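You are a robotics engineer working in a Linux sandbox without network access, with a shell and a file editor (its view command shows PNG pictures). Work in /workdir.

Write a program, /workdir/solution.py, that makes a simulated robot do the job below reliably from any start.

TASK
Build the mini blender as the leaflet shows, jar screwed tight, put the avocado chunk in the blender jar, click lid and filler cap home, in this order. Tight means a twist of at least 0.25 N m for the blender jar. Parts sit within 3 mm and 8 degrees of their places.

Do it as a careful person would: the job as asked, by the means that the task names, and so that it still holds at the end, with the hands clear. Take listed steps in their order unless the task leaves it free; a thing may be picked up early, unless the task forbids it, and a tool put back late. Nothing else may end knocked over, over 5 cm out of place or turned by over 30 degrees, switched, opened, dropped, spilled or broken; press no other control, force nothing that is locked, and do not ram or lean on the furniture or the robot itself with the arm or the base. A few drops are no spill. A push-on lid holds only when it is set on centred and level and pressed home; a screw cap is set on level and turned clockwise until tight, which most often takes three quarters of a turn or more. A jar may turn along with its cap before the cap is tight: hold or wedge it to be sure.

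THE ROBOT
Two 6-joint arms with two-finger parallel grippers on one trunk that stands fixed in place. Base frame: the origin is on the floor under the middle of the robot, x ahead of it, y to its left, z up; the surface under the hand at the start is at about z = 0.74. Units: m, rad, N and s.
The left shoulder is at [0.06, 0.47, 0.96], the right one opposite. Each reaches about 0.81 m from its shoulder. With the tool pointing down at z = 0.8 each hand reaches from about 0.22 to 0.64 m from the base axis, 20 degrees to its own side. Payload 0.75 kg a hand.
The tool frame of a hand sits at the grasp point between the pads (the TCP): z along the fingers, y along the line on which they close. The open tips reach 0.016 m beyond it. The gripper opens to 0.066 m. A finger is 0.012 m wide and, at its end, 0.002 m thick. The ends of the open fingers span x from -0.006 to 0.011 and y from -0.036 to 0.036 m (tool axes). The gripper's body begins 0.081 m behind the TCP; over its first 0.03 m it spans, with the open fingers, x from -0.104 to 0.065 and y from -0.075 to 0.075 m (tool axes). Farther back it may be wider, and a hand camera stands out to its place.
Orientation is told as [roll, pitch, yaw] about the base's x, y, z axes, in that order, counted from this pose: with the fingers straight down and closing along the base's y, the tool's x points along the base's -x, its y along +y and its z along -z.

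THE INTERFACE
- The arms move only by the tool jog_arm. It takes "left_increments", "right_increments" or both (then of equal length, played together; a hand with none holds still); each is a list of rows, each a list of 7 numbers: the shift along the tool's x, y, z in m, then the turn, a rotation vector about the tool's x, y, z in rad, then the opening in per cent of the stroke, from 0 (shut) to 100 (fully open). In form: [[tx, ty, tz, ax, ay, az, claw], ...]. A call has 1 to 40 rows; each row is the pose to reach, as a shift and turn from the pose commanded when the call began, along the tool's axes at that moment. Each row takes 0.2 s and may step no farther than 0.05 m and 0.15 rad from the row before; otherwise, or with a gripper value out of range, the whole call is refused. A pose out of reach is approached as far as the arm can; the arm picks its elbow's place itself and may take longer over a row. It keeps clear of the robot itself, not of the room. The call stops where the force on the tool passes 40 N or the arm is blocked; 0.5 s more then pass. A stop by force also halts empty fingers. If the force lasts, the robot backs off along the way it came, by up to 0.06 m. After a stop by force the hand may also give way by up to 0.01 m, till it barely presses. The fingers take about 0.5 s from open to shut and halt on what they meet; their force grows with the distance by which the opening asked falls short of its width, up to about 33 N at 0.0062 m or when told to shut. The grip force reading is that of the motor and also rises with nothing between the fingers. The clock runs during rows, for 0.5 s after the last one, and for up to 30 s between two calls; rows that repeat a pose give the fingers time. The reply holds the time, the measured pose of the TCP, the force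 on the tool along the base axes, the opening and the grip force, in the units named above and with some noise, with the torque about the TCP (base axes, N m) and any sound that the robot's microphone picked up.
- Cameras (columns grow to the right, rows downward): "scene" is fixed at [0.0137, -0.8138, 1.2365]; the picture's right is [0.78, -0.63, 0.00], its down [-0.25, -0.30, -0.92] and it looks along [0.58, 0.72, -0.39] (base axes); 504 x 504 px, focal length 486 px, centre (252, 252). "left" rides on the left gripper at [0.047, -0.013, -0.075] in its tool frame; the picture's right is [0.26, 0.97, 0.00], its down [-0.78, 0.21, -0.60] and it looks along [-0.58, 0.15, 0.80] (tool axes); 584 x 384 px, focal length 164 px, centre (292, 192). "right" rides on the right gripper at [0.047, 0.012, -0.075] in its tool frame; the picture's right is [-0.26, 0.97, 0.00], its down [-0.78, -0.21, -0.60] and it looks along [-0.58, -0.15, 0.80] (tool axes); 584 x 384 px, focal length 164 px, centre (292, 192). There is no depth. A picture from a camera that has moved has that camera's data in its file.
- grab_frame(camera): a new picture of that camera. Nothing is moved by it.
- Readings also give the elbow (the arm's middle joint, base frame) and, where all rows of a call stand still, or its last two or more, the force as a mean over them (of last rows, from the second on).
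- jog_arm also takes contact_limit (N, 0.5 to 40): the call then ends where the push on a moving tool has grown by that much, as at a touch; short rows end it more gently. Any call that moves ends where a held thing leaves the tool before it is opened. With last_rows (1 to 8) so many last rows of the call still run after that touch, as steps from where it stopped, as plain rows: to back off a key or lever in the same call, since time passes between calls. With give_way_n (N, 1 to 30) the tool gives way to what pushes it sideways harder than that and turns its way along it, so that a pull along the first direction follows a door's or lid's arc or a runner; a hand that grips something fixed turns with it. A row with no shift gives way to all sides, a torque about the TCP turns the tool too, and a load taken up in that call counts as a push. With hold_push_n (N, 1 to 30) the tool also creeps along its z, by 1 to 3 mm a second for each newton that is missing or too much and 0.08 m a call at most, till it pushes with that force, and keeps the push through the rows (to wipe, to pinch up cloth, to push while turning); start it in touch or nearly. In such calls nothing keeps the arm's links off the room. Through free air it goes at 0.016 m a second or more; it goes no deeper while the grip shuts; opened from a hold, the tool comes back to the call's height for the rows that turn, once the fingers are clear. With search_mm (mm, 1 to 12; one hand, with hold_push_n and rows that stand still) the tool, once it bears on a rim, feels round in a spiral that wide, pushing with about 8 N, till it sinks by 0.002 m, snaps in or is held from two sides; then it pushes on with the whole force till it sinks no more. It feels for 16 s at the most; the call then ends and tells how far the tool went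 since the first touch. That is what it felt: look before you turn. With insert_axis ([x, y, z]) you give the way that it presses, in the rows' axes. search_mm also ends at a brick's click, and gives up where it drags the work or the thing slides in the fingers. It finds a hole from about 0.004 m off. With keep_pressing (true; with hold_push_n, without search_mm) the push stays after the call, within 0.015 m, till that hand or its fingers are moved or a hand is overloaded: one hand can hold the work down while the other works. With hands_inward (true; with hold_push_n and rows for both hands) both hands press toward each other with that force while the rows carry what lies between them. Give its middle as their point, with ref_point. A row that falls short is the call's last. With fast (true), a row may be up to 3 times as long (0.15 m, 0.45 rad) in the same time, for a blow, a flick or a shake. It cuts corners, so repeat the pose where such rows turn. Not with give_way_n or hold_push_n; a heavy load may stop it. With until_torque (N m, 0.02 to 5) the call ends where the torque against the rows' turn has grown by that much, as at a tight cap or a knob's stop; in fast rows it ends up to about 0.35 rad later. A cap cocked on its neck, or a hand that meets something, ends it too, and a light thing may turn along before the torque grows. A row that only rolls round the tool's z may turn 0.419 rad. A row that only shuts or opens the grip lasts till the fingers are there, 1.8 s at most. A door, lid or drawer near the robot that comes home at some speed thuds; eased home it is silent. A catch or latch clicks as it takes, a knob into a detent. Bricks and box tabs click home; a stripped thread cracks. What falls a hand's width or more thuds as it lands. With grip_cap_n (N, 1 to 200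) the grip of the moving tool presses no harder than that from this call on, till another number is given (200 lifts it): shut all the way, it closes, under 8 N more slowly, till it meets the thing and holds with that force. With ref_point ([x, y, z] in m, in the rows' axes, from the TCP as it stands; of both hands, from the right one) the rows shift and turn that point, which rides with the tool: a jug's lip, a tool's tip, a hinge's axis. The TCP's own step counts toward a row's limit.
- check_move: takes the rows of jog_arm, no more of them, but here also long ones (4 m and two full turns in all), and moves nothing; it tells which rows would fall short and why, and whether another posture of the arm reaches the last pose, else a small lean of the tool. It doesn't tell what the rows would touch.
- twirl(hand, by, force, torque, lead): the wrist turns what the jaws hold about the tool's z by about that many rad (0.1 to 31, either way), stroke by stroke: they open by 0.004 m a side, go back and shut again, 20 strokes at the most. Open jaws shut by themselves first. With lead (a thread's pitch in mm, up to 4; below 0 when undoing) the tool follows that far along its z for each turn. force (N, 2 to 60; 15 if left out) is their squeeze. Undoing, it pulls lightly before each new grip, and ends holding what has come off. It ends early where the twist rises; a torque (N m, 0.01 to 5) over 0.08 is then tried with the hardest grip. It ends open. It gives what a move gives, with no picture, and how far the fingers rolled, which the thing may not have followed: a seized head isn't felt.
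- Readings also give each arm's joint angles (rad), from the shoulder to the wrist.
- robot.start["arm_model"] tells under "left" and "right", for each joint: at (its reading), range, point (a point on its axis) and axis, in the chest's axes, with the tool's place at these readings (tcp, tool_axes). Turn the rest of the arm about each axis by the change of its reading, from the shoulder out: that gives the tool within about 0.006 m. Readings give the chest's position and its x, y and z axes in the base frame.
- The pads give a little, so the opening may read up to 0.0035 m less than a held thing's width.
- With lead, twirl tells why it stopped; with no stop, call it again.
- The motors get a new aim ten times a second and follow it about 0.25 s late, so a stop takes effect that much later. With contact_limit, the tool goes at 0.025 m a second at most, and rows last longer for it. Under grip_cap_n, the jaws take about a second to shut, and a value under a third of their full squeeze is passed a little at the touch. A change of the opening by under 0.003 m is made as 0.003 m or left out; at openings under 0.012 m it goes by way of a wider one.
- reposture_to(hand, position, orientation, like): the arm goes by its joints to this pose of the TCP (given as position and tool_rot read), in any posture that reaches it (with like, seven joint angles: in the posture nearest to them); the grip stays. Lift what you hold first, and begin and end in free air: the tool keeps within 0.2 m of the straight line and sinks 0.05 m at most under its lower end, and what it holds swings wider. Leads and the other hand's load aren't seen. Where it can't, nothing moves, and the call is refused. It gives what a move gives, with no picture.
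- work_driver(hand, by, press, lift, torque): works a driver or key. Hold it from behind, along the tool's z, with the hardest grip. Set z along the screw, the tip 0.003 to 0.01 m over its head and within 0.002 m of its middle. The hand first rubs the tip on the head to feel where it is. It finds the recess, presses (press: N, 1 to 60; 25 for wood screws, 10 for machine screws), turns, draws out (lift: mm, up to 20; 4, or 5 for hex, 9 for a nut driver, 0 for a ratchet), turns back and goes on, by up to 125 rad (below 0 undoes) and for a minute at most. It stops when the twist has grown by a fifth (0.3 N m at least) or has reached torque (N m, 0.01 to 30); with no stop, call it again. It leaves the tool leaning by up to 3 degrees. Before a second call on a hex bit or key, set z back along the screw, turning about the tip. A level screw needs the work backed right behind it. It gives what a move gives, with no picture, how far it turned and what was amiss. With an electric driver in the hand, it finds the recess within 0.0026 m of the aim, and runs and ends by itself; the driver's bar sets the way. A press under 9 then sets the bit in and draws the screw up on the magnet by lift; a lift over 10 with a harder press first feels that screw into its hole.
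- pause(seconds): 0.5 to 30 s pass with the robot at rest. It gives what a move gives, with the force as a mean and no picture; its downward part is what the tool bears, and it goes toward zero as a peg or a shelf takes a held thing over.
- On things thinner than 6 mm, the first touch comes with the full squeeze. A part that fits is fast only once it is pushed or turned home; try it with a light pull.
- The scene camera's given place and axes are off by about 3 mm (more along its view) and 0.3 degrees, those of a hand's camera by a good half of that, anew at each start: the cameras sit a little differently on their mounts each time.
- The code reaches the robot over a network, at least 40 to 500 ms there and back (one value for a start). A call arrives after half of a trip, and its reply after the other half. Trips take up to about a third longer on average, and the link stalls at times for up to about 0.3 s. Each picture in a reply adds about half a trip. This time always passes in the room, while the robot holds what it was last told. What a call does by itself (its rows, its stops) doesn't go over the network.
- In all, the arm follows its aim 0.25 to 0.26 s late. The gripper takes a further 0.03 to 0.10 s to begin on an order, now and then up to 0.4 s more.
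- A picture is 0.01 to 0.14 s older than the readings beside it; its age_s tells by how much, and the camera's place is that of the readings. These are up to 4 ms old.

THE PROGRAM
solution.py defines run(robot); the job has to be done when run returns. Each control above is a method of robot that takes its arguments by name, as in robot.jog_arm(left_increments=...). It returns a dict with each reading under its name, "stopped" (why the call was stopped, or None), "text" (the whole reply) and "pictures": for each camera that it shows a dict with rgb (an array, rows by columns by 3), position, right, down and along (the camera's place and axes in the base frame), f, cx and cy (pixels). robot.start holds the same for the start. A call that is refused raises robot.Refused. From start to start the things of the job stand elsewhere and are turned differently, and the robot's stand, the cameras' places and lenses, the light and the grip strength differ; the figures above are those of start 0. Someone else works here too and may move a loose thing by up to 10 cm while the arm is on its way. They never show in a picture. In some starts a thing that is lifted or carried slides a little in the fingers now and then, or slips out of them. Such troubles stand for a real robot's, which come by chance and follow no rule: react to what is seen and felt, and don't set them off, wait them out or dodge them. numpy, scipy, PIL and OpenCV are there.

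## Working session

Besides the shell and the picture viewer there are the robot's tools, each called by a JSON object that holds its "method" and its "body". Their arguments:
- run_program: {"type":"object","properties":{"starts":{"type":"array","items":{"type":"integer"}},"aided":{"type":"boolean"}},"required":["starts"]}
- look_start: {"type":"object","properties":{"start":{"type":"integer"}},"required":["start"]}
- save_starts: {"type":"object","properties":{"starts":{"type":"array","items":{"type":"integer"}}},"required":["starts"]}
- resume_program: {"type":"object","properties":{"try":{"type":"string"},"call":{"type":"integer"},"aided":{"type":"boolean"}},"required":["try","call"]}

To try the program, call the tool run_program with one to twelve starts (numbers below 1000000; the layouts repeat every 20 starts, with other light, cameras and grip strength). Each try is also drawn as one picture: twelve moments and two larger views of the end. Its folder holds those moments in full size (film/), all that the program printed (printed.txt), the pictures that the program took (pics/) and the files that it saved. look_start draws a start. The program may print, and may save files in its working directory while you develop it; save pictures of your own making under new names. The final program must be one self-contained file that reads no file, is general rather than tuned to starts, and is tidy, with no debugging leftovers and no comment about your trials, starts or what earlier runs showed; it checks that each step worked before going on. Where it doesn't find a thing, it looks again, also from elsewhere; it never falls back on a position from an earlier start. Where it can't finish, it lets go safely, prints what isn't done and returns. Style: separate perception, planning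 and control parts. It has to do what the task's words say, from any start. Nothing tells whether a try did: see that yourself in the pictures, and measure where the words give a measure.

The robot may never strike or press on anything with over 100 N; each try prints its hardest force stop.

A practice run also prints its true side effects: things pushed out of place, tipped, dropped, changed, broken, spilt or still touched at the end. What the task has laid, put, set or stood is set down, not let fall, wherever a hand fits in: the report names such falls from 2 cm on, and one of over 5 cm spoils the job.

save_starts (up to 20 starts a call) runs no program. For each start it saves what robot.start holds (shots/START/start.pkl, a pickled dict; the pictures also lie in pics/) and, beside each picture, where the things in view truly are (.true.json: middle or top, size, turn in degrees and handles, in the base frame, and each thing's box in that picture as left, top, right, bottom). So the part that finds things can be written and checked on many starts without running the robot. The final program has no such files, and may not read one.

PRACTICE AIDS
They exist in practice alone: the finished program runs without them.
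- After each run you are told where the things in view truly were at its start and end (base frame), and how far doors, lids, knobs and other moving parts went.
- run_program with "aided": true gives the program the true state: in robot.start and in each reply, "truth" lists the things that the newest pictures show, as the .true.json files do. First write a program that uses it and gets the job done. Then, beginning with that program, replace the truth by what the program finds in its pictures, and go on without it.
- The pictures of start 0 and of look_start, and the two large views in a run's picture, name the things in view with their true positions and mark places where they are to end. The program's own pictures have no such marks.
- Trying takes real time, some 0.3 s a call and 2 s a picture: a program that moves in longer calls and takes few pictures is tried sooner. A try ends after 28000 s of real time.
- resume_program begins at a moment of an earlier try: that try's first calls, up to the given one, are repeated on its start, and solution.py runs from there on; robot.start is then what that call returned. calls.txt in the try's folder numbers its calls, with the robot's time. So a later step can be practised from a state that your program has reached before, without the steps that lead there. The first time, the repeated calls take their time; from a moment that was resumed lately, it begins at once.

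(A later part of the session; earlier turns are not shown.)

```bash
cd /workdir && cat src/g_job.py
```

```text
# ======================================================================================
# The job
# ======================================================================================

# Offsets from a tray's middle (y away from the robot's middle), rolls and tilts (degrees) of the first looks.
SURVEY = [((0.04, 0, 0.19), 0, 0), ((0.07, 0.05, 0.16), 50, 15), ((-0.02, -0.1, 0.2), -60, 0),
          ((-0.08, 0, 0.16), 100, 0), ((0.07, 0, 0.16), -110, 10), ((-0.1, 0.03, 0.2), 0, 30),
          ((-0.05, 0.08, 0.16), 150, 0)]
BLUE_THINGS = [COLLAR, RING, COUPLING, PLATE, KNOB, BEATER]
PINK_THINGS = [JAR, LID, CAP, AVOCADO]
SEEN = 0.3  # the share of its outline that has to show for a thing to count as seen
ATTEMPTS = 3
TIGHT = 0.5  # N m
PROBES = np.array([(0, 0), (0, 0), (1.8, 0), (-1.8, 0), (0, 1.8), (0, -1.8), (0, 0)]) * MM  # shifts to try on a seat


class Hold:
    """A thing in a hand, with its pose in the tool's axes."""

    def __init__(self, arm, part, pose):
        self.arm, self.part, self.origin = arm, part, pose
        self.grip = part.settled(inverse(arm.pose) @ pose)
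        self.memorise(arm.look())
        arm.load = part.load

    @property
    def pose(self):
        return self.arm.pose @ self.grip

    @property
    def has_slid(self):
        return np.abs(self.slide) @ (1 / MM, 0.7 / DEG) > 2.6

    def memorise(self, picture):
        self.imprint, self.first, self.slide = Imprint(picture, self.part.model.opaque, self.grip), self.grip, np.zeros(2)

    def measure(self):
        """Takes the thing's pose in the hand from its outline; it has to hang before a plain background."""
        picture = self.arm.look()
        grip, support = measure_pinched(self.part.model, self.grip, self.part.pinch, picture)
        if support > SEEN:
            self.grip = grip
        self.memorise(picture)

    def look(self, touched=False):
        """Takes a picture, follows any slide of the thing in the fingers, and leaves the thing out of the picture."""
        picture = self.arm.look()
        self.slide, motion = measure_slide(self.imprint, picture, self.part.pinch, self.slide,
                                           0.004 if touched else 0.01)
        if self.part.model is not JAR:
            self.grip = motion @ self.first
        for solid in self.part.model.opaque:
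            picture.hide(carry(inverse(self.arm.mount) @ self.grip, solid.corners()))
        return picture


class Job:
    """Carries out the steps, checks each, and tries again where one fails."""

    def __init__(self, robot):
        self.robot = robot
        self.arms = [Arm(robot, side) for side in ("left", "right")]
        self.bench = Bench([])
        self.busy = None  # the arm that is not parked
        self.hold = None
        self.wanted = None  # the loose thing that the present step is after

    # ---- getting about

    def passing_heights(self, arm, poses):
        """An empty hand gives the things a wide berth; what is carried stays low."""
        if self.hold is None:
            return passing_heights(self.bench, poses, hand_points(arm.width), 0.08) + 15 * MM
        points = np.vstack([hand_points(arm.width), carry(self.hold.grip, self.hold.part.model.corners)])
        return passing_heights(self.bench, poses, points, 0.025)

    def park(self, arm):
        self.go(arm, frame(arm.chain.shoulder + (0.27, 0, 0.02), FINGERS_DOWN), 0.95)
        self.busy = None

    def go(self, arm, target, height=0.0):
        if self.busy not in (None, arm):
            self.park(self.busy)
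        self.busy = arm
        poses = arm.arc(target, 8 * MM)
        heights = self.passing_heights(arm, poses)
        steep = np.argmax(heights > heights[0] + 15 * MM)
        if self.hold and steep and np.linalg.norm(twist_between(arm.pose, poses[steep - 1])[:2]) > 0.03:
            low = heights[:steep].max()
            arm.travel(arm.aloft(raised(poses[steep - 1], low - poses[steep - 1][2, 3])), low)
            heights = heights[steep:]
        arm.travel(target, max(height, heights.max()))

    def rise(self, arm, height):
        arm.move(arm.aloft(raised(arm.pose, height)), 8 * MM)

    # ---- finding things

    def survey(self):
        """Looks at both trays from several sides, calibrates the arms by them, and notes where things seem to be."""
        trays = find_trays(View(self.robot.start["pictures"]["scene"]))
        pictures = []
        for arm in self.arms:
            arm.anchor()
            pictures.append(arm.look())
        self.park(self.arms[1])
        for arm, tray, side in zip(self.arms, trays, (1, -1)):
            for offset, roll, tilt in SURVEY:
                pose = outstretched(arm, tray[:3, 3] + np.multiply(offset, (1, side, 1)), side * roll * DEG, tilt * DEG)
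                if pose is not None:
                    arm.swing(pose)
                    pictures.append(arm.look())
            self.park(arm)
        for reaches in ((40, 30, 20, 12, 8), (20, 12, 8, 6, 4, 2.5), NARROW):
            trays, support = calibrate(self.arms, pictures, trays, reaches)
        if support < TRAYS[0].sure:
            raise Setback("the trays do not show where they should")
        self.bench = Bench(trays)
        blue, pink = (tray[:3, 3] for tray in trays)
        for centre, models in (((blue + pink) / 2, [BASE]), (pink, PINK_THINGS), (blue, BLUE_THINGS)):
            self.take_stock(models, pictures, centre, 0.25)
        self.bench.lost = {BASE, JAR} - set(self.bench.loose)
        for model in list(self.bench.lost):
            self.find(model)

    def take_stock(self, models, pictures, centre, radius):
        """Notes where those of the things are that clearly show near the centre."""
        near = [picture for picture in pictures if np.linalg.norm(picture.pose[:2, 3] - centre[:2]) < 0.25]
        for model in models:
            for pose, support in candidates(self.bench, model, near, centre, radius)[:1]:
                if support > model.sure:
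                    self.bench.loose[model] = pose
                    self.bench.lost.discard(model)

    def look_over(self, point, height, rolls):
        """Pictures from at least that height above the point, as far as they are within reach."""
        arm = self.hold.arm if self.hold else min(self.arms, key=lambda arm: distance(arm, point))
        if self.hold is None and arm.width < STROKE - 3 * MM:
            arm.set_fingers(STROKE)
        pictures = []
        for roll in rolls:
            pose = outstretched(arm, np.r_[point[:2], TABLE_Z + height], roll * DEG)
            if pose is not None:
                pose = outstretched(arm, np.r_[point[:2], max(pose[2, 3], *self.passing_heights(arm, [pose]))],
                                    roll * DEG)
            if pose is not None:
                self.go(arm, pose)
                pictures.append(self.hold.look() if self.hold else arm.look())
        return pictures

    def find(self, model):
        """Looks for a thing, first where it was last believed to be, then ever farther from there."""
        bench = self.bench
        blue, pink = (tray[:3, 3] for tray in bench.trays)
        last = model.middle(bench.loose.pop(model, frame(pink if model in PINK_THINGS else blue)))
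        bench.lost.add(model)
        spots = [np.array([x, y, TABLE_Z]) for x in blue[0] + np.array([-0.1, 0.07])
                 for y in np.arange(pink[1] - 0.15, blue[1] + 0.25, 0.15)]
        for spot in [last] + sorted(spots, key=lambda spot: np.linalg.norm(spot - last)):
            pictures = self.look_over(spot, 0.14, (0, 100, -100))
            neighbours = [other for other, pose in bench.loose.items()
                          if other is not BASE and not has_fallen(pose) and np.linalg.norm((pose[:3, 3] - spot)[:2]) < 0.22]
            self.take_stock(neighbours, pictures, spot, 0.12)
            poses = [pose for pose, _ in sift(model, guesses(bench, model, pictures, spot, 0.15), pictures)]
            for _ in range(2):
                if poses and model in bench.lost:
                    poses = self.confirm(model, poses, pictures)
            if model not in bench.lost:
                return
        raise Setback(f"the {model.name} is not to be found")

    def confirm(self, model, poses, pictures):
        """Looks closely at the first of some likely poses, notes the thing if it is there, and gives those elsewhere."""
        spot = model.middle(poses[0])
        here = [np.linalg.norm((model.middle(pose) - spot)[:2]) < model.radius for pose in poses]
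        pictures = self.look_over(spot, 0.1, (-50, 50, 150)) or pictures
        near = [pose for pose, own in zip(poses, here) if own] + guesses(self.bench, model, pictures, spot, 0.02)
        for pose, support in sift(model, near, pictures)[:1]:
            if support > model.sure_at(pose):
                self.bench.loose[model] = pose
                self.bench.lost.discard(model)
        return [pose for pose, own in zip(poses, here) if not own]

    def approach(self, model, plan, hover=22 * MM):
        """Goes above a grasp and looks; plans anew until the thing is seen where the plan has it."""
        self.wanted = model
        for _ in range(4):
            if model not in self.bench.loose or model in self.bench.lost:
                self.find(model)
            believed = self.bench.loose[model]
            arm, hand, *rest = plan()
            if arm.width < STROKE - 3 * MM:
                arm.set_fingers(STROKE)
            self.go(arm, arm.aloft(raised(hand, max(35 * MM, hover + headroom(model, believed, hand)))))
            pose, support = measure(model, believed, [arm.look()], reaches=NARROW if has_fallen(believed) else WIDE)
            if support < model.sure_at(pose):
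                self.bench.lost.add(model)
                continue
            self.bench.loose[model] = pose
            change = twist_between(believed, pose)
            if np.linalg.norm(change[:3]) < 6 * MM and abs(change[5]) < 15 * DEG:
                return (arm, pose @ inverse(believed) @ hand, *rest)
        raise Setback(f"the {model.name} is not where it seems to be")

    def watch(self, host, picture, slack=0.0):
        """Brings the poses of the base and of a thing on it up to date, if they differ by more than the slack.

        Tells whether they show.
        """
        base, pose, support, _ = measure_stack(self.bench, host, [picture], reaches=(8, 5, 3, 2, 1.5))
        if support > SEEN and np.linalg.norm(base[:2, 3] - self.bench.loose[BASE][:2, 3]) >= slack:
            self.bench.loose[BASE], self.bench.sitting[host] = base, pose
        return support > SEEN

    def sight_seat(self, arm, host, lookout, slack=0.0):
        """Measures a host on the base from a lookout, which is a function of where the base is."""
        for _ in range(3):
            planned = lookout()
            self.go(arm, planned)
            if not self.watch(host, self.hold.look() if self.hold else arm.look(), slack):
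                self.find(BASE)
            elif np.linalg.norm(lookout()[:3, 3] - planned[:3, 3]) < 9 * MM:
                return
        raise Setback(f"the {host.name} does not show")

    # ---- handling things

    def draw_base(self):
        """Slides the base, held by its housing, to where both arms can work on it from above."""
        place = work_place(self.arms, self.bench)
        if place is None:
            return

        def plan():
            arm, tilt = plan_drag(self.arms, self.bench, place)
            return arm, housing_grasp(self.bench.loose[BASE], tilt)

        arm, hand = self.approach(BASE, plan, -5 * MM)
        place = work_place(self.arms, self.bench)
        if place is None:
            return
        arm.glide(hand, 0.028)
        arm.set_fingers(0.0)
        if abs(arm.width - 54 * MM) > 5 * MM:
            arm.set_fingers(STROKE)
            raise Setback("the fingers missed the base")
        grip = inverse(arm.pose) @ self.bench.loose[BASE]
        arm.haul(place @ inverse(grip))
        arm.rest()
        self.bench.loose[BASE] = self.bench.standing(arm.pose @ grip)
        arm.set_fingers(STROKE)
        self.rise(arm, 0.07)
        if not self.watch(BASE, arm.look()):
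            self.find(BASE)

    def take(self, arm, part, hand):
        pose = self.bench.loose[part.model]
        arm.set_fingers(part.opening)
        if arm.glide(frame(part.run_in * pose[:3, 2]) @ hand, headroom(part.model, pose, hand) + 8 * MM) > 4 * MM:
            raise Setback("something is in the fingers' way")
        if part.run_in:
            arm.move(hand, 4 * MM, free=False)
        arm.set_fingers(part.closing, part.squeeze)
        if not part.load[0] < arm.width < part.width + part.slack:
            arm.set_fingers(part.opening)
            raise Setback("the fingers did not take it cleanly")
        self.hold = Hold(arm, part, self.bench.loose.pop(part.model))
        self.rise(arm, 0.03)
        if part is JAR_PART:
            self.hold.measure()

    def let_go(self):
        """Opens the fingers, draws them clear of the thing, and gives its pose."""
        arm, part, pose = self.hold.arm, self.hold.part, self.hold.pose
        self.hold = arm.load = None
        arm.rest()
        arm.set_fingers(part.release)
        self.rise(arm, headroom(part.model, pose, arm.pose) + 8 * MM)
        return pose

    def set_down(self, pose):
        hold = self.hold
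        hand = pose @ inverse(hold.grip)
        self.go(hold.arm, hold.arm.aloft(raised(hand, 0.03)))
        hold.arm.lower(hand, 15 * MM)
        self.bench.loose[hold.part.model] = self.let_go()

    def rearrange(self, part):
        """Sets a thing down where there is room round it; a fallen one is turned toward upright on the way."""
        arm, hand, kind, place = self.approach(part.model, lambda: plan_setting(self.arms, self.bench, part))
        self.take(arm, kind, hand)
        self.set_down(place)
        self.bench.lost.add(part.model)

    def fetch(self, part, plan):
        """Takes a thing as planned, rearranging it first where need be; gives the rest of the plan."""
        for _ in range(6):
            try:
                arm, hand, *rest = self.approach(part.model, plan)
            except Awkward:
                self.rearrange(part)
            else:
                self.take(arm, part, hand)
                return arm, *rest
        raise Setback("it does not come to lie so that it can be taken")

    def insert(self, spin):
        """Carries the held part to its seat and lowers it in; where it is blocked, tries a little to the side."""
        hold = self.hold
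        arm, part = hold.arm, hold.part

        def target(shift=(0, 0)):
            return frame((*shift, 0)) @ part.seat_pose(self.bench) @ upright(0, 0, 0, spin) @ inverse(hold.grip)

        def lookout():
            pose = raised(target(), part.entry + 22 * MM)
            if part.model is LID:
                side = pose[:3, 1] * np.sign(pose[:3, 1] @ (arm.chain.shoulder - pose[:3, 3]))
                pose = frame(0.07 * side * (1, 1, 0)) @ pose
            return arm.aloft(pose)

        self.sight_seat(arm, part.host, lookout, 3 * MM if part.model is JAR else 0.0)
        if part.model is JAR and hold.has_slid:
            raise Setback("it slid in the fingers")
        for count, shift in enumerate(PROBES):
            if count and part.model not in (JAR, LID):
                arm.move(lookout(), 8 * MM)
                self.watch(part.host, hold.look(touched=True))
            try:
                arm.lower(target(shift), part.entry + 9 * MM, hold.grip[:3, 3])
                if self.has_entered():
                    return
            except Slip:
                return
        if part.model is not JAR:  # its thread may have caught, so it is never carried off again
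            raise Setback("it does not go in")

    def has_entered(self):
        """Tells whether the held part, borne by something, is in its seat; a push fit is pushed on first."""
        hold = self.hold
        arm, part, clicks = hold.arm, hold.part, hold.arm.clicks
        seat = part.seat_pose(self.bench)
        hold.look(touched=True)
        height = hold.pose[2, 3] - seat[2, 3]
        if height < -8 * MM:
            raise Setback("its seat is not there")
        if part.model is JAR and hold.has_slid:
            return True
        if part.pad is None or height > part.entered:
            return height < part.entered
        self.press_until_click(arm, clicks, (10, 15, 20, 25))
        arm.press(5)
        if arm.clicks > clicks:
            return True
        hold.look(touched=True)
        return np.linalg.norm(hold.pose[:2, 3] - seat[:2, 3]) < 4 * MM and lean_of(hold.pose) < 10 * DEG

    def press_until_click(self, arm, clicks, forces):
        for force in forces:
            if arm.clicks > clicks:
                break
            arm.press(force)

    def press_home(self, arm, part, clicks):
        """Presses on top of a push fit with the fingertips, and checks by click and height that it is home."""
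        opening, top = part.pad
        seat, axes = part.seat_pose(self.bench), arm.pose[:3, :3]
        tip = seat[:3, 3] + (top + TIP_HALF_WIDTH * abs(axes[2, 0])) * UP
        hand = frame(tip - axes @ TIP, axes)
        arm.set_fingers(opening)
        arm.lower(hand, 12 * MM)
        arm.press(20)
        self.press_until_click(arm, clicks, (26, 31, 36, 44, 52))
        arm.press(5)
        height = arm.pose[2, 3] - hand[2, 3]
        arm.rest()
        self.rise(arm, 0.012)
        if abs(height) > (3 * MM if arm.clicks > clicks else MM):
            raise Setback("it does not click home")

    def inspect(self, arm, part):
        """Checks from above that the part lies on its seat."""
        self.rise(arm, 0.015)
        arm.set_fingers(STROKE)
        base, pose, _, support = measure_stack(self.bench, part.model, [arm.look()], (1.5 * MM, MM, 2 * DEG))
        off = np.linalg.norm(pose[:2, 3] - part.seat[:2])
        if support < 0.7 * SEEN or off > 3.5 * MM or lean_of(pose) > 7 * DEG:
            raise Setback("it is not seen on its seat")
        self.bench.loose[BASE], self.bench.fitted[part.model] = base, upright(*part.seat, yaw_of(pose))

    # ---- the steps

    def preview(self, part):
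        """Measures a seat with the empty hand from where it will fit the part, whose glass would bend the view."""
        if part.model not in self.bench.loose or part.model in self.bench.lost:
            self.find(part.model)
        arm, hand, spin = plan_fitting(self.arms, self.bench, part)
        hand = upright(0, 0, 10 * MM, spin) @ inverse(self.bench.loose[part.model]) @ hand
        if arm.width < STROKE - 3 * MM:
            arm.set_fingers(STROKE)
        self.sight_seat(arm, part.host, lambda: arm.aloft(part.seat_pose(self.bench) @ hand))

    def fit(self, part):
        model, bench = part.model, self.bench
        if JAR not in bench.fitted:
            self.draw_base()
        if model is JAR:
            self.preview(part)
        arm, spin = self.fetch(part, lambda: plan_fitting(self.arms, bench, part))
        clicks = arm.clicks
        self.insert(spin)
        pose = self.let_go()
        bench.fitted[model] = upright(*part.seat, yaw_of(inverse(bench.loose[BASE]) @ pose))
        try:
            if part.pad is not None:
                self.press_home(arm, part, clicks)
            self.inspect(arm, part)
        except Setback:
            if arm.clicks == clicks:
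                bench.loose[model] = bench.loose[BASE] @ bench.fitted.pop(model)
                raise

    def mouth(self):
        return carry(self.bench.loose[BASE], np.array([0, 0, self.bench.fitted[JAR][2, 3] + JAR.height]))

    def tighten(self):
        """Wedges the fingers into the jar's mouth and turns it clockwise, stroke by stroke, until it is tight."""
        arm = min(self.arms, key=lambda arm: mouth_tilt(arm, self.mouth()))
        tilt = mouth_tilt(arm, self.mouth())

        def wedge(roll, lift=0.0):
            axes = tool_axes(bearing(arm, self.mouth()), tilt) @ turn((0, 0, roll))
            return frame(self.mouth() + lift * UP - axes @ (TIP - 11 * MM * UP), axes)

        self.sight_seat(arm, JAR, lambda: arm.aloft(wedge(-2.5, 28 * MM)))
        arm.set_fingers(52 * MM)
        turned, twist, force = 0.0, 0.0, 9.0
        for _ in range(5):
            roll = -2.5
            arm.swing(arm.aloft(wedge(roll, 24 * MM)))
            if arm.lower(wedge(roll, -10 * MM), 28 * MM) < 0:
                raise Setback("the fingers find no hold in the jar")
            arm.press(force)
            start = arm.joints[5]
            while roll < 2.3 and twist < TIGHT:
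                step = 0.03 if twist > 0.15 else 0.1 if turned + roll > 4.4 else 0.3
                force = min(force + (twist > 0.15), 22)
                lift = arm.pose[2, 3] - wedge(roll)[2, 3]
                path = arm.path([wedge(roll + share * step, lift) for share in (0.33, 0.67, 1, 1)])
                arm.play([arm.bear(joints, -force * UP) for joints in path])
                roll, twist = roll + step, arm.twist
            angle = arm.clockwise * (arm.joints[5] - start)
            turned += angle
            self.bench.fitted[JAR] = self.bench.fitted[JAR] @ upright(0, 0, 0, -angle)
            arm.rest()
            arm.set_fingers(42 * MM)
            self.rise(arm, 0.022)
            arm.set_fingers(52 * MM)
            if twist >= TIGHT:
                self.bench.fitted[JAR][2, 3] = TIGHT_SEAT
                self.watch(JAR, arm.look())
                return
        raise Setback("it does not get tight")

    def fill(self):
        """Takes the chunk gently and lets it go as deep in the jar as the fingers fit."""
        part = CHUNK_PART
        arm, = self.fetch(part, lambda: plan_filling(self.arms, self.bench, part, self.mouth()))

        def dip(depth):
            mouth = self.mouth()
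            return hand_pose(mouth, bearing(arm, mouth), mouth_tilt(arm, mouth), depth)

        self.sight_seat(arm, JAR, lambda: dip(-20 * MM))
        width, depth = arm.width, 28 * MM
        try:
            depth -= arm.glide(dip(depth), depth + 10 * MM)
        except Slip:
            depth = 0.0
        self.hold = arm.load = None
        while depth > 0 and arm.width > width - 6 * MM:
            arm.set_fingers(width + 6 * MM, part.squeeze)
            arm.set_fingers(width - 10 * MM, part.squeeze)
            depth -= 7 * MM
            arm.move(dip(depth), 6 * MM, free=False)
        arm.move(dip(-20 * MM), 6 * MM, free=False)
        arm.set_fingers(STROKE)
        picture = arm.look()
        self.watch(JAR, picture)
        if greenness(picture, self.mouth() - 0.07 * UP, 15 * MM) < 0.25:
            self.bench.loose[AVOCADO] = frame(self.mouth() * (1, 1, 0) + TABLE_Z * UP)
            raise Setback("it is not seen in the jar")

    def recover(self):
        """After a setback: sets down what is held where it was taken, and lifts the hand."""
        hold = self.hold
        if hold and hold.arm.load:
            try:
                self.set_down(hold.origin)
            except Setback as trouble:
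                print(f"Setting down the {hold.part.model.name}: {trouble}.")
        if self.hold:
            self.bench.loose[hold.part.model] = self.bench.standing(hold.pose)
            self.hold = hold.arm.load = None
            hold.arm.set_fingers(hold.part.release)
        if self.wanted in self.bench.loose:
            self.bench.lost.add(self.wanted)
        if self.busy:
            self.busy.anchor()
            self.rise(self.busy, 0.03)

    def attempt(self, name, step):
        for _ in range(ATTEMPTS):
            try:
                if BASE in self.bench.lost:
                    self.find(BASE)
                step()
                return True
            except Setback as trouble:
                print(f"{name}: {trouble}.")
            try:
                self.recover()
            except Setback as trouble:
                print(f"{name}, while recovering: {trouble}.")
        return False

    def steps(self):
        def fitting(part):
            return f"Fit the {part.model.name}", lambda: self.fit(part)

        return [("Look over the table", self.survey), *map(fitting, PARTS), fitting(JAR_PART),
                ("Screw the jar tight", self.tighten), ("Put the avocado chunk in", self.fill), *map(fitting, TOP_PARTS)]

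    def work(self):
        steps = self.steps()
        while steps and self.attempt(*steps[0]):
            steps.pop(0)
        if self.busy:
            self.attempt("Clear the hands", lambda: self.park(self.busy))
        print("Not done: " + "; ".join(name for name, _ in steps) + "." if steps else "The job is done.")


def run(robot):
    Job(robot).work()
```

```bash
cd /workdir && cat src/d_models.py src/e_scene.py
```

```text
# ======================================================================================
# Perception: what the things look like (mm; each stands on the origin of its own frame)
# ======================================================================================

def finger_strokes(width):
    """The straight stretches of the fingers' outline, in the tool's axes."""
    edges = [((8.5, 3.85, 13.1), (16.9, 20.6, -27.4), (1, 1, 0), 30),
             ((-3.33, 0.65, 11.0), (-22.4, 5.85, -42.2), (-1, -1, 0), 40),
             ((5.3, 0.22, 15.9), (0.6, 0.14, 15.7), (0, -1, 1), 4)]
    shift = np.array([0, width / 2 / MM, 0])
    return [Stroke((start + shift) * side, (end + shift) * side, out * side, "dark", count)
            for side in np.array([(1, 1, 1), (1, -1, 1)]) for start, end, out, count in edges]


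class Model:
    """A kind of thing.

    Upright, it has a shape to see, marks to search for, a size (radius and height), a share of its outline that
    makes sure it is there, and a turn after which it looks alike (none if it is round). Its whole shape adds the
    faint solids, and gives its own tone to the faces that have none. Its body is what a hand may meet. Its falls are
    the leans, and the spins about its axis, at which it can come to lie.
    """

    def __init__(self, name, shape, marks, size, sure, period=0.0, faint=(), tone="any", falls=()):
        self.name, self.shape, self.marks, self.sure, self.period = name, shape, marks, sure, period * DEG
        self.radius, self.height = np.array(size) * MM
        self.whole_shape = [solid.all_round(tone) if isinstance(solid, Solid) else solid for solid in (*shape, *faint)]
        self.opaque = [solid for solid in self.whole_shape[:len(shape)] if solid.opaque]
        self.body = [*self.opaque, *faint]
        self.corners = np.vstack([solid.corners() for solid in self.body])
        self.falls = [self.footed(turn((0, lean * DEG, 0)) @ turn((0, 0, spin * DEG))) for lean, spin in falls]

    @property
    def yaws(self):
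        return np.arange(0, self.period, 1.6 * MM / self.radius + 5 * DEG) if self.period else [0.0]

    def footed(self, axes):
        """The pose with these axes at which the thing rests on the origin."""
        return frame(-np.r_[axes[:2, 2] * self.height / 2, (self.corners @ axes[2]).min()], axes)

    def middle(self, pose):
        return carry(pose, self.height / 2 * UP)

    def sure_at(self, pose):
        return 0.75 * self.sure if has_fallen(pose) else self.sure


def block(half, low, high, tone, at, yaw=0.0, side=None, **options):
    """A small box whose top face has the tone."""
    return Solid([(0, low, None), (0.3, low, side), (0.3, high, tone), (0, high, None)], np.subtract(half, 0.3),
                 (*at, 0), yaw, creases=() if side else (2,), **options)


def spokes(count, radius):
    """Points evenly spread round a circle, each with its direction."""
    return [(radius * np.array([np.cos(yaw), np.sin(yaw)]), yaw) for yaw in np.arange(count) * 2 * np.pi / count]


def tray(tone, depth):
    shape = Solid([(13.5, 4, tone), (15, depth, tone), (12, depth, None), (0, 4, None)], (120, 100), spacing=4,
                  opaque=False)
    wall = Solid([(11, 0, None), (15, 0, None), (15, depth, None), (11, depth, None)], (120, 100), spacing=8)
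    return Model(tone + " tray", [shape], [rim(15, depth, tone, (120, 100))], (180, depth), 0.7, 180, [wall])


TRAYS = [tray("blue", 13.0), tray("pink", 11.0)]
TRAY_HALF = np.array([0.135, 0.115])
KNOB_SHAFT = -79.0

BASE = Model("blender base", [
    Solid([(0, 0, None), (59.7, 0, "dark"), (59.7, 11.6, "dark"), (57.3, 11.61, "lime"), (56.8, 20, "lime"),
           (54.1, 36, "lime"), (51, 52, "lime"), (43.6, 70.4, "dark"), (41, 72, "dark"), (37.9, 72.01, "dark"),
           (37.9, 83.3, "dark"), (32, 83.3, "light"), (30.3, 81.6, None), (30.3, 72.6, "light"), (0, 72.6, None)],
          creases=(3, 7, 12, 13), spacing=2.5),
    Solid([(0, 1, None), (13.4, 1, "lime"), (13.4, 24.9, "lime"), (0, 24.9, None)], (17.35, 13.1), (-70.75, 0, 0),
          spacing=2)],
    [rim(43.6, 70.4, "unlime"), rim(13.4, 24.9, "lime", (17.35, 13.1), (-70.75, 0))],
    (60, 84), 0.3, 360)
COUPLING = Model("drive coupling", [
    Solid([(3.45, 0, None), (14, 0, "dark"), (14, 11, "dark"), (8, 11, "light"), (3.45, 11, None)], creases=(4,))],
    [rim(14, 9, "dark"), rim(3.45, 11, "dark", weight=0.3)], (14, 14), 0.68, tone="dark", falls=[(90, 0), (180, 0)],
    faint=[block((3.2, 1.2), 11, 14, "light", at, yaw, spacing=0.8) for at, yaw in spokes(6, 10.6)])
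KNOB = Model("speed knob", [
    Solid([(0, 10, None), (3, 10, None), (3, 0, None), (14.9, 0, None), (14.9, 14.7, None), (13.65, 16, "any"),
           (0, 16, None)], creases=(2, 3, 5)),
    block((1.55, 6.2), 16, 16.4, "red", (0, 7.4), spacing=0.8, opaque=False)],
    [rim(13.65, 16, "any"), rim(0.3, 16.4, "red", (1.25, 5.9), (0, 7.4))], (15, 16.5), 0.56, 360,
    falls=[(90, 0), (180, 0)])
COLLAR = Model("jar collar", [
    Solid([(17.15, 18, None), (26.4, 18, None), (26.4, 0, None), (29.5, 0, None), (29.5, 34.3, "any"),
           (27, 34.3, "dark"), (26.4, 20.2, "any"), (17.15, 20.2, None)], creases=(4, 6, 7), spacing=2),
    *[block((3.8, 4.4), 0, 11, "dark", (0, 32.35 * side), side="dark") for side in (1, -1)]],
    [rim(29.5, 34.3, "dark"), rim(17.25, 20.2, "light", weight=0.4),
     *[rim(0.5, 11, "dark", (3.3, 3.9), (0, 32.35 * side), weight=0.15) for side in (1, -1)]],
    (30, 35), 0.52, 180, tone="dark", falls=[(90, 0), (180, 0)])
PLATE = Model("spindle plate", [
    Solid([(0, 0, "dark"), (12, 0, "dark"), (12, 5, None), (25.3, 5, None), (25.3, 7, "any"), (7.4, 7, None),
           (7.4, 16, "any"), (2.3, 16, None), (2.3, 26.5, "any"), (0, 26.5, None)], creases=(4, 5), spacing=1.5)],
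    [rim(25.3, 7, "any"), rim(7.4, 12, "any", weight=0.5)], (25, 26.5), 0.56, falls=[(139, 0)])
RING = Model("sealing ring", [
    Solid([(19.45, 0, None), (24.95, 0, None), (24.95, 5.5, "red"), (19.45, 5.5, None)], spacing=2)],
    [rim(24.95, 5, "red"), rim(19.45, 5, "blue")], (25, 5.5), 0.7)
BEATER = Model("beater", [
    Solid([(0, 0, None), (6.8, 0, "any"), (6.8, 12, "any"), (4.9, 16, "any"), (0, 16, None)], creases=(2, 3),
          spacing=1),
    *[block((5.85, 1.8), 1, 4.3, "light", at, yaw, spacing=1) for at, yaw in spokes(4, 11)]],
    [rim(6.6, 15, "light"), *[rim(0.3, 4.3, "light", (5.2, 1.6), at, yaw, 0.5) for at, yaw in spokes(4, 11)]],
    (17.5, 16), 0.45, 90, tone="light", falls=[(122, 45)])
HANDLE = [(0, 33, 45.4), (0, 58.3, 52.6), (0, 60, 95.8), (0, 38, 99)]
JAR = Model("blender jar", [
    Hoop(27.1, 3.5, "glass"), Hoop(22.3, 2, "glass", False), Hoop(36.8, 109.5, "glass", count=120),
    *[Tube(start, end, 4.75, "lime") for start, end in zip(HANDLE, HANDLE[1:])]],
    [rim(36.8, 109.5, "glass"), rim(27.1, 3.5, "glass", weight=0.5), rim(4.7, 98, "lime", (0, 9), (0, 50))],
    (37, 110), 0.33, 360, tone="glass", falls=[(85, -27), (85, 207)],
    faint=[Solid([(22, 0, None), (27, 0, None), (36.8, 110, None), (33.3, 110, None)], spacing=4)])
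AVOCADO = Model("avocado chunk", [
    Solid([(0, 0, None), (9, 1, "lime"), (13.5, 5, "lime"), (15, 11, "lime"), (14, 17.5, "lime"), (11, 22.5, "lime"),
           (6, 26, "lime"), (0, 27, None)], (0, 4))],
    [rim(14.5, 14, "lime", (0, 4))], (19, 27), 0.35, 180)
LID = Model("jar lid", [
    Solid([(12.5, 0, None), (33, 0, None), (33, 6, None), (38.3, 6, "dark"), (38.3, 9.2, "dark"), (19.15, 9.2, None),
           (19.15, 22.8, "any"), (15.5, 22.8, "any"), (12.5, 22.8, None)], creases=(8,), spacing=2)],
    [rim(38.3, 9.2, "dark"), rim(12.5, 22.8, "any", weight=0.3)], (38.5, 23), 0.45)
CAP = Model("filler cap", [
    Solid([(0, 0, None), (11.5, 0, None), (11.5, 7.5, None), (14.9, 7.5, None), (14.9, 18.6, "yellow"),
           (0, 18.6, None)], creases=(4,))],
    [rim(15, 17, "yellow")], (15, 20), 0.68, tone="yellow", falls=[(90, 0), (180, 0)])


# ======================================================================================
# Perception: the work place
# ======================================================================================

def level_floor(points):
    return np.full(np.shape(points)[:-1], TABLE_Z)


def find_trays(view):
    """Rough poses of the two trays in the picture of the fixed camera."""
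    poses = []
    for model, side in zip(TRAYS, (1, -1)):
        found = search([view], model.marks, np.array([0.45, 0.22 * side]), 0.25, level_floor,
                       np.arange(-45, 46, 3) * DEG, 5 * MM, 1)
        if not found:
            raise Setback(f"the {model.name} is not in sight")
        poses.append(found[0][1])
    return poses


def calibrate(arms, pictures, trays, reaches):
    """Fits joint offsets, camera mounts, the robot's stand and the trays' poses to the trays' and fingers' outlines."""
    own = [0.01, 0.008, 0.008, 0.04, 0.04, 0.06] + [2.5 * MM] * 3 + [0.2 * DEG] * 3
    spreads = own * len(arms) + [8 * MM, 8 * MM, 2 * DEG] * len(trays) + [5 * MM, 0.6 * DEG, 0.6 * DEG]

    def chain(values, arm):
        stand = nudged(frame(TABLE_Z * UP), np.r_[0, 0, values[-3:], 0]) @ frame(-TABLE_Z * UP)
        return arm.chain.adjusted(stand, values[12 * arms.index(arm):][:6])

    def mount(values, arm):
        return nudged(arm.mount, values[12 * arms.index(arm) + 6:][:6])

    def tray_pose(values, k):
        x, y, yaw = values[12 * len(arms) + 3 * k:][:3]
        return nudged(trays[k], np.array([x, y, 0, 0, 0, yaw]))

    def tray_sighting(picture, k):
        return Sighting(picture, TRAYS[k].shape, lambda values: inverse(
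            chain(values, picture.arm).pose(picture.joints) @ mount(values, picture.arm)) @ tray_pose(values, k))

    def finger_sighting(picture):
        return Sighting(picture, finger_strokes(picture.width), lambda values: inverse(mount(values, picture.arm)),
                        masked=False, jitter=(0.1 * MM, 0.02 * DEG))

    sightings = [tray_sighting(picture, k) for picture in pictures for k in range(len(trays))]
    for arm in arms:
        sightings += [finger_sighting(picture) for picture in pictures if picture.arm is arm][:3]
    fit = Fit(sightings, spreads, reaches)
    poses = [tray_pose(fit.values, k) for k in range(len(trays))]
    for arm in arms:
        arm.chain, arm.mount = chain(fit.values, arm), mount(fit.values, arm)
    for picture in pictures:
        picture.hide_hand()
    return poses, fit.support()


class Bench:
    """Where the trays and the things are believed to be: loose ones in the room, fitted ones on the base."""

    def __init__(self, trays):
        self.trays = trays
        self.loose = {}
        self.fitted = {}  # the seats of the things on the base
        self.sitting = {}  # where on its seat each was last seen
        self.lost = set()  # things that are not where they were

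    def things(self):
        base = self.loose.get(BASE)
        fitted = {} if base is None else {model: base @ pose for model, pose in self.fitted.items()}
        return {**self.loose, **fitted}

    def placed(self, but=()):
        """The things and the trays with their poses."""
        return [(model, pose) for model, pose in [*self.things().items(), *zip(TRAYS, self.trays)] if model not in but]

    def room(self, points, but=()):
        """How far each of the points is from the things, up to the margin of a solid."""
        gaps = np.full(points.shape[:-1], Solid.MARGIN)
        for model, pose in self.placed(but):
            corners = carry(pose, model.corners)
            near = np.all((points > corners.min(0) - Solid.MARGIN) & (points < corners.max(0) + Solid.MARGIN), axis=-1)
            local = carry(inverse(pose), points[near])
            gaps[near] = np.min([gaps[near], *[solid.distance(local) for solid in model.body]], axis=0)
        return gaps

    def is_vacant(self, model, pose):
        """Tells whether the thing can be at that pose without being mistaken for another."""
        middle = model.middle(pose)
        apart = all(np.linalg.norm((other.middle(place) - middle)[:2]) > other.radius + 0.5 * model.radius
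                    for other, place in self.placed([model, *TRAYS]))
        return apart and self.room(middle[None], [model, *TRAYS])[0] > 7 * MM

    def tops(self, points, margin, but=()):
        """How high the things reach within the margin of each point."""
        tops = np.full(points.shape[:-1], TABLE_Z)
        for model, pose in self.placed([*but, *TRAYS]):
            for solid in model.body:
                corners = carry(pose, solid.corners())
                centre, radius = cv2.minEnclosingCircle(np.float32(corners[:, :2] / MM))
                near = np.linalg.norm(points[..., :2] / MM - centre, axis=-1) < radius + margin / MM
                tops[near] = np.maximum(tops[near], corners[:, 2].max())
        return tops

    @property
    def stray_top(self):
        """How high a small or a lost thing, which might stand anywhere, reaches."""
        strays = [model.height for model in (COLLAR, *self.lost)]
        strays += [pose[2, 3] + model.height for model, pose in self.fitted.items() if BASE in self.lost]
        return TRAY_Z + max(strays)

    def inset(self, points):
        """How far inside the rim of a tray the points lie."""
        points = np.asarray(points)[..., :2]
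        return np.max([np.min(TRAY_HALF - np.abs((points - tray[:2, 3]) @ tray[:2, :2]), axis=-1)
                       for tray in self.trays], axis=0)

    def beyond(self, points):
        """Which of the points lie at or behind the far ends of the trays."""
        return points[..., 0] > max(tray[0, 3] for tray in self.trays) + TRAY_HALF[0] - 20 * MM

    def floor(self, points):
        return np.where(self.inset(points) > 0, TRAY_Z, TABLE_Z)

    def standing(self, pose):
        """The pose set upright on what is below it."""
        return upright(*pose[:2, 3], self.floor(pose[:3, 3]), yaw_of(pose))


WIDE = (12, 8, 4, 2.5, 1.5)
NARROW = (6, 4, 2.5, 1.5)


def measure(model, pose, pictures, reaches=NARROW):
    """The pose near the given one that fits the pictures, and the share of the outline that shows there."""
    shape, spreads = model.shape, (3 * MM, 3 * MM, 0.7 * MM, 0.3 * DEG, 0.3 * DEG, (8 if model.period else 0.01) * DEG)
    if has_fallen(pose):
        shape, spreads = model.whole_shape, (3 * MM, 3 * MM, 1.2 * MM, 4 * DEG, 4 * DEG, 8 * DEG)

    def moved(values):
        return frame(values[:3]) @ swung(model.middle(pose), values[3:]) @ pose

    fit = Fit([Sighting(picture, shape, lambda values, view=inverse(picture.pose): view @ moved(values))
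               for picture in pictures], spreads, reaches)
    return moved(fit.values), fit.support()


def measure_pinched(model, grip, pinch, picture):
    """The pose, in the tool's axes, of a thing that may have swung about a pinch, and the share of it that shows."""
    def pose(values):
        return swung(pinch, values[3:]) @ grip @ frame(values[:3])

    view = inverse(picture.arm.mount)
    sighting = Sighting(picture, model.shape, lambda values: view @ pose(values), jitter=(0.1 * MM, 0.02 * DEG))
    fit = Fit([sighting], (MM, MM, 0.3 * MM, 2 * DEG, 2 * DEG, 2 * DEG))
    return pose(fit.values), fit.support()


def measure_slide(imprint, picture, pinch, slide, swing_cost):
    """How far a held thing has sunk in the fingers and swung about their pinch, near what was last believed."""
    down = unit(-picture.tool[2, :3] * (1, 0, 1))
    steps = np.array([(sink, swing) for sink in np.arange(-6, 9.1, 0.5) for swing in range(-12, 13)])
    slides = slide + steps * (MM, DEG)
    motions = [frame(sink * down) @ swung(pinch, (0, swing, 0)) for sink, swing in slides]
    best = np.argmax(imprint.likeness(picture, motions) - np.abs(steps) @ (0.008, swing_cost))
    return slides[best], motions[best]


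def measure_stack(bench, model, pictures, play=(0.8 * MM, 0.3 * MM, 0.3 * DEG), reaches=NARROW):
    """Fits the base and a thing that sits on it with some play.

    Gives the base's pose, the thing's pose on it, the share of all outlines that shows, and that of the thing's.
    """
    base, poses = bench.standing(bench.loose[BASE]), {BASE: np.eye(4), **bench.fitted}
    shift, lift, lean = play

    def own_pose(member, values):
        return nudged(poses[member], values[6:]) if member is model and member is not BASE else poses[member]

    def sighting(picture, member):
        view, back = inverse(picture.pose), inverse(poses[member])
        screens = [Screen(solid, back @ pose) for other, pose in poses.items() if other is not member
                   for solid in other.opaque]
        return Sighting(picture, member.shape, lambda values: view @ nudged(base, values[:6]) @ own_pose(member, values),
                        screens)

    own = [sighting(picture, model) for picture in pictures]
    others = [sighting(picture, member) for picture in pictures for member in (BASE, COLLAR)
              if member in poses and member is not model]
    spreads = [2.5 * MM, 2.5 * MM, MM, 0.2 * DEG, 0.2 * DEG, 1.5 * DEG]
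    fit = Fit(own + others, spreads + [shift, shift, lift, lean, lean, (5 if model.period else 0.01) * DEG], reaches)
    return nudged(base, fit.values[:6]), own_pose(model, fit.values), fit.support(), fit.support(own)


def greenness(picture, centre, radius):
    """The share of a level disc that looks green."""
    steps = np.linspace(-radius, radius, 15)
    offsets = np.array([(x, y, 0) for x in steps for y in steps if np.hypot(x, y) <= radius])
    colours, shown = picture.plan(centre + offsets)
    green = colours[:, 1] - colours[:, 2] > 0.2 * colours[:, 1] + 5
    return np.sum(green & shown) / max(shown.sum(), 0.5 * len(offsets))


def evidence(shape, pose, pictures, slack=1.5):
    return sum(Sighting(picture, shape, None).evidence(inverse(picture.pose) @ pose, slack) for picture in pictures)


def best_turn(shape, pose, pictures, yaws):
    """The pose turned about the thing's axis so that the most of its outline shows."""
    return max((pose @ upright(0, 0, 0, yaw) for yaw in yaws), key=lambda turned: evidence(shape, turned, pictures))


def candidates(bench, model, pictures, centre, radius):
    """Poses near the centre, clear of the other things, at which the thing may stand; best first, with their support."""
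    found = []
    for _, pose in search(pictures, model.marks, centre, radius, bench.floor, model.yaws, count=6):
        if bench.is_vacant(model, pose):
            near = sorted(pictures, key=lambda picture: np.linalg.norm(picture.pose[:3, 3] - pose[:3, 3]))[:6]
            pose, support = measure(model, pose, near)
            if model in (COLLAR, KNOB) and support > 0.7 * model.sure:
                pose, support = measure(model, best_turn(model.shape, pose, near, model.yaws), near)
            found.append((pose, support))
    return sorted(found, key=lambda candidate: -candidate[1])


def guesses(bench, model, pictures, centre, radius):
    """Rough poses near the centre at which the thing may stand or lie."""
    poses = [pose for pose, _ in candidates(bench, model, pictures, centre, radius)[:3]]
    cell = max(MM, 0.05 * model.radius)
    for fall in model.falls:
        marks = trace(model.whole_shape, fall, 5 * cell)
        places = search(pictures, marks, centre, radius, bench.floor, np.arange(0, 360, 12) * DEG, cell, 12)
        places = [place for _, place in places if bench.is_vacant(model, place @ fall)][:1 + int(radius / 0.04)]
        flips = (0, np.pi) if lean_of(fall) < 100 * DEG and model is not JAR else (0,)
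        poses += [place @ upright(0, 0, 0, flip) @ fall for place, flip in product(places, flips)]
    return poses


def sift(model, poses, pictures):
    """Those of the guessed poses that fit the pictures fairly, measured and with their support; the likeliest first."""
    found = []
    for pose in poses:
        pose, support = measure(model, pose, pictures)
        if model in (COUPLING, KNOB, COLLAR) and support > 0.3:
            pose = best_turn(model.whole_shape, pose, pictures, np.arange(0, model.period or 60 * DEG, 10 * DEG))
            pose, support = measure(model, pose, pictures)
        if support > 0.7 * model.sure_at(pose):
            found.append((evidence(model.whole_shape, pose, pictures, 0.8) * (1 if has_fallen(pose) else 1.25),
                          pose, support))
    return [entry[1:] for entry in sorted(found, key=lambda entry: -entry[0])]
```

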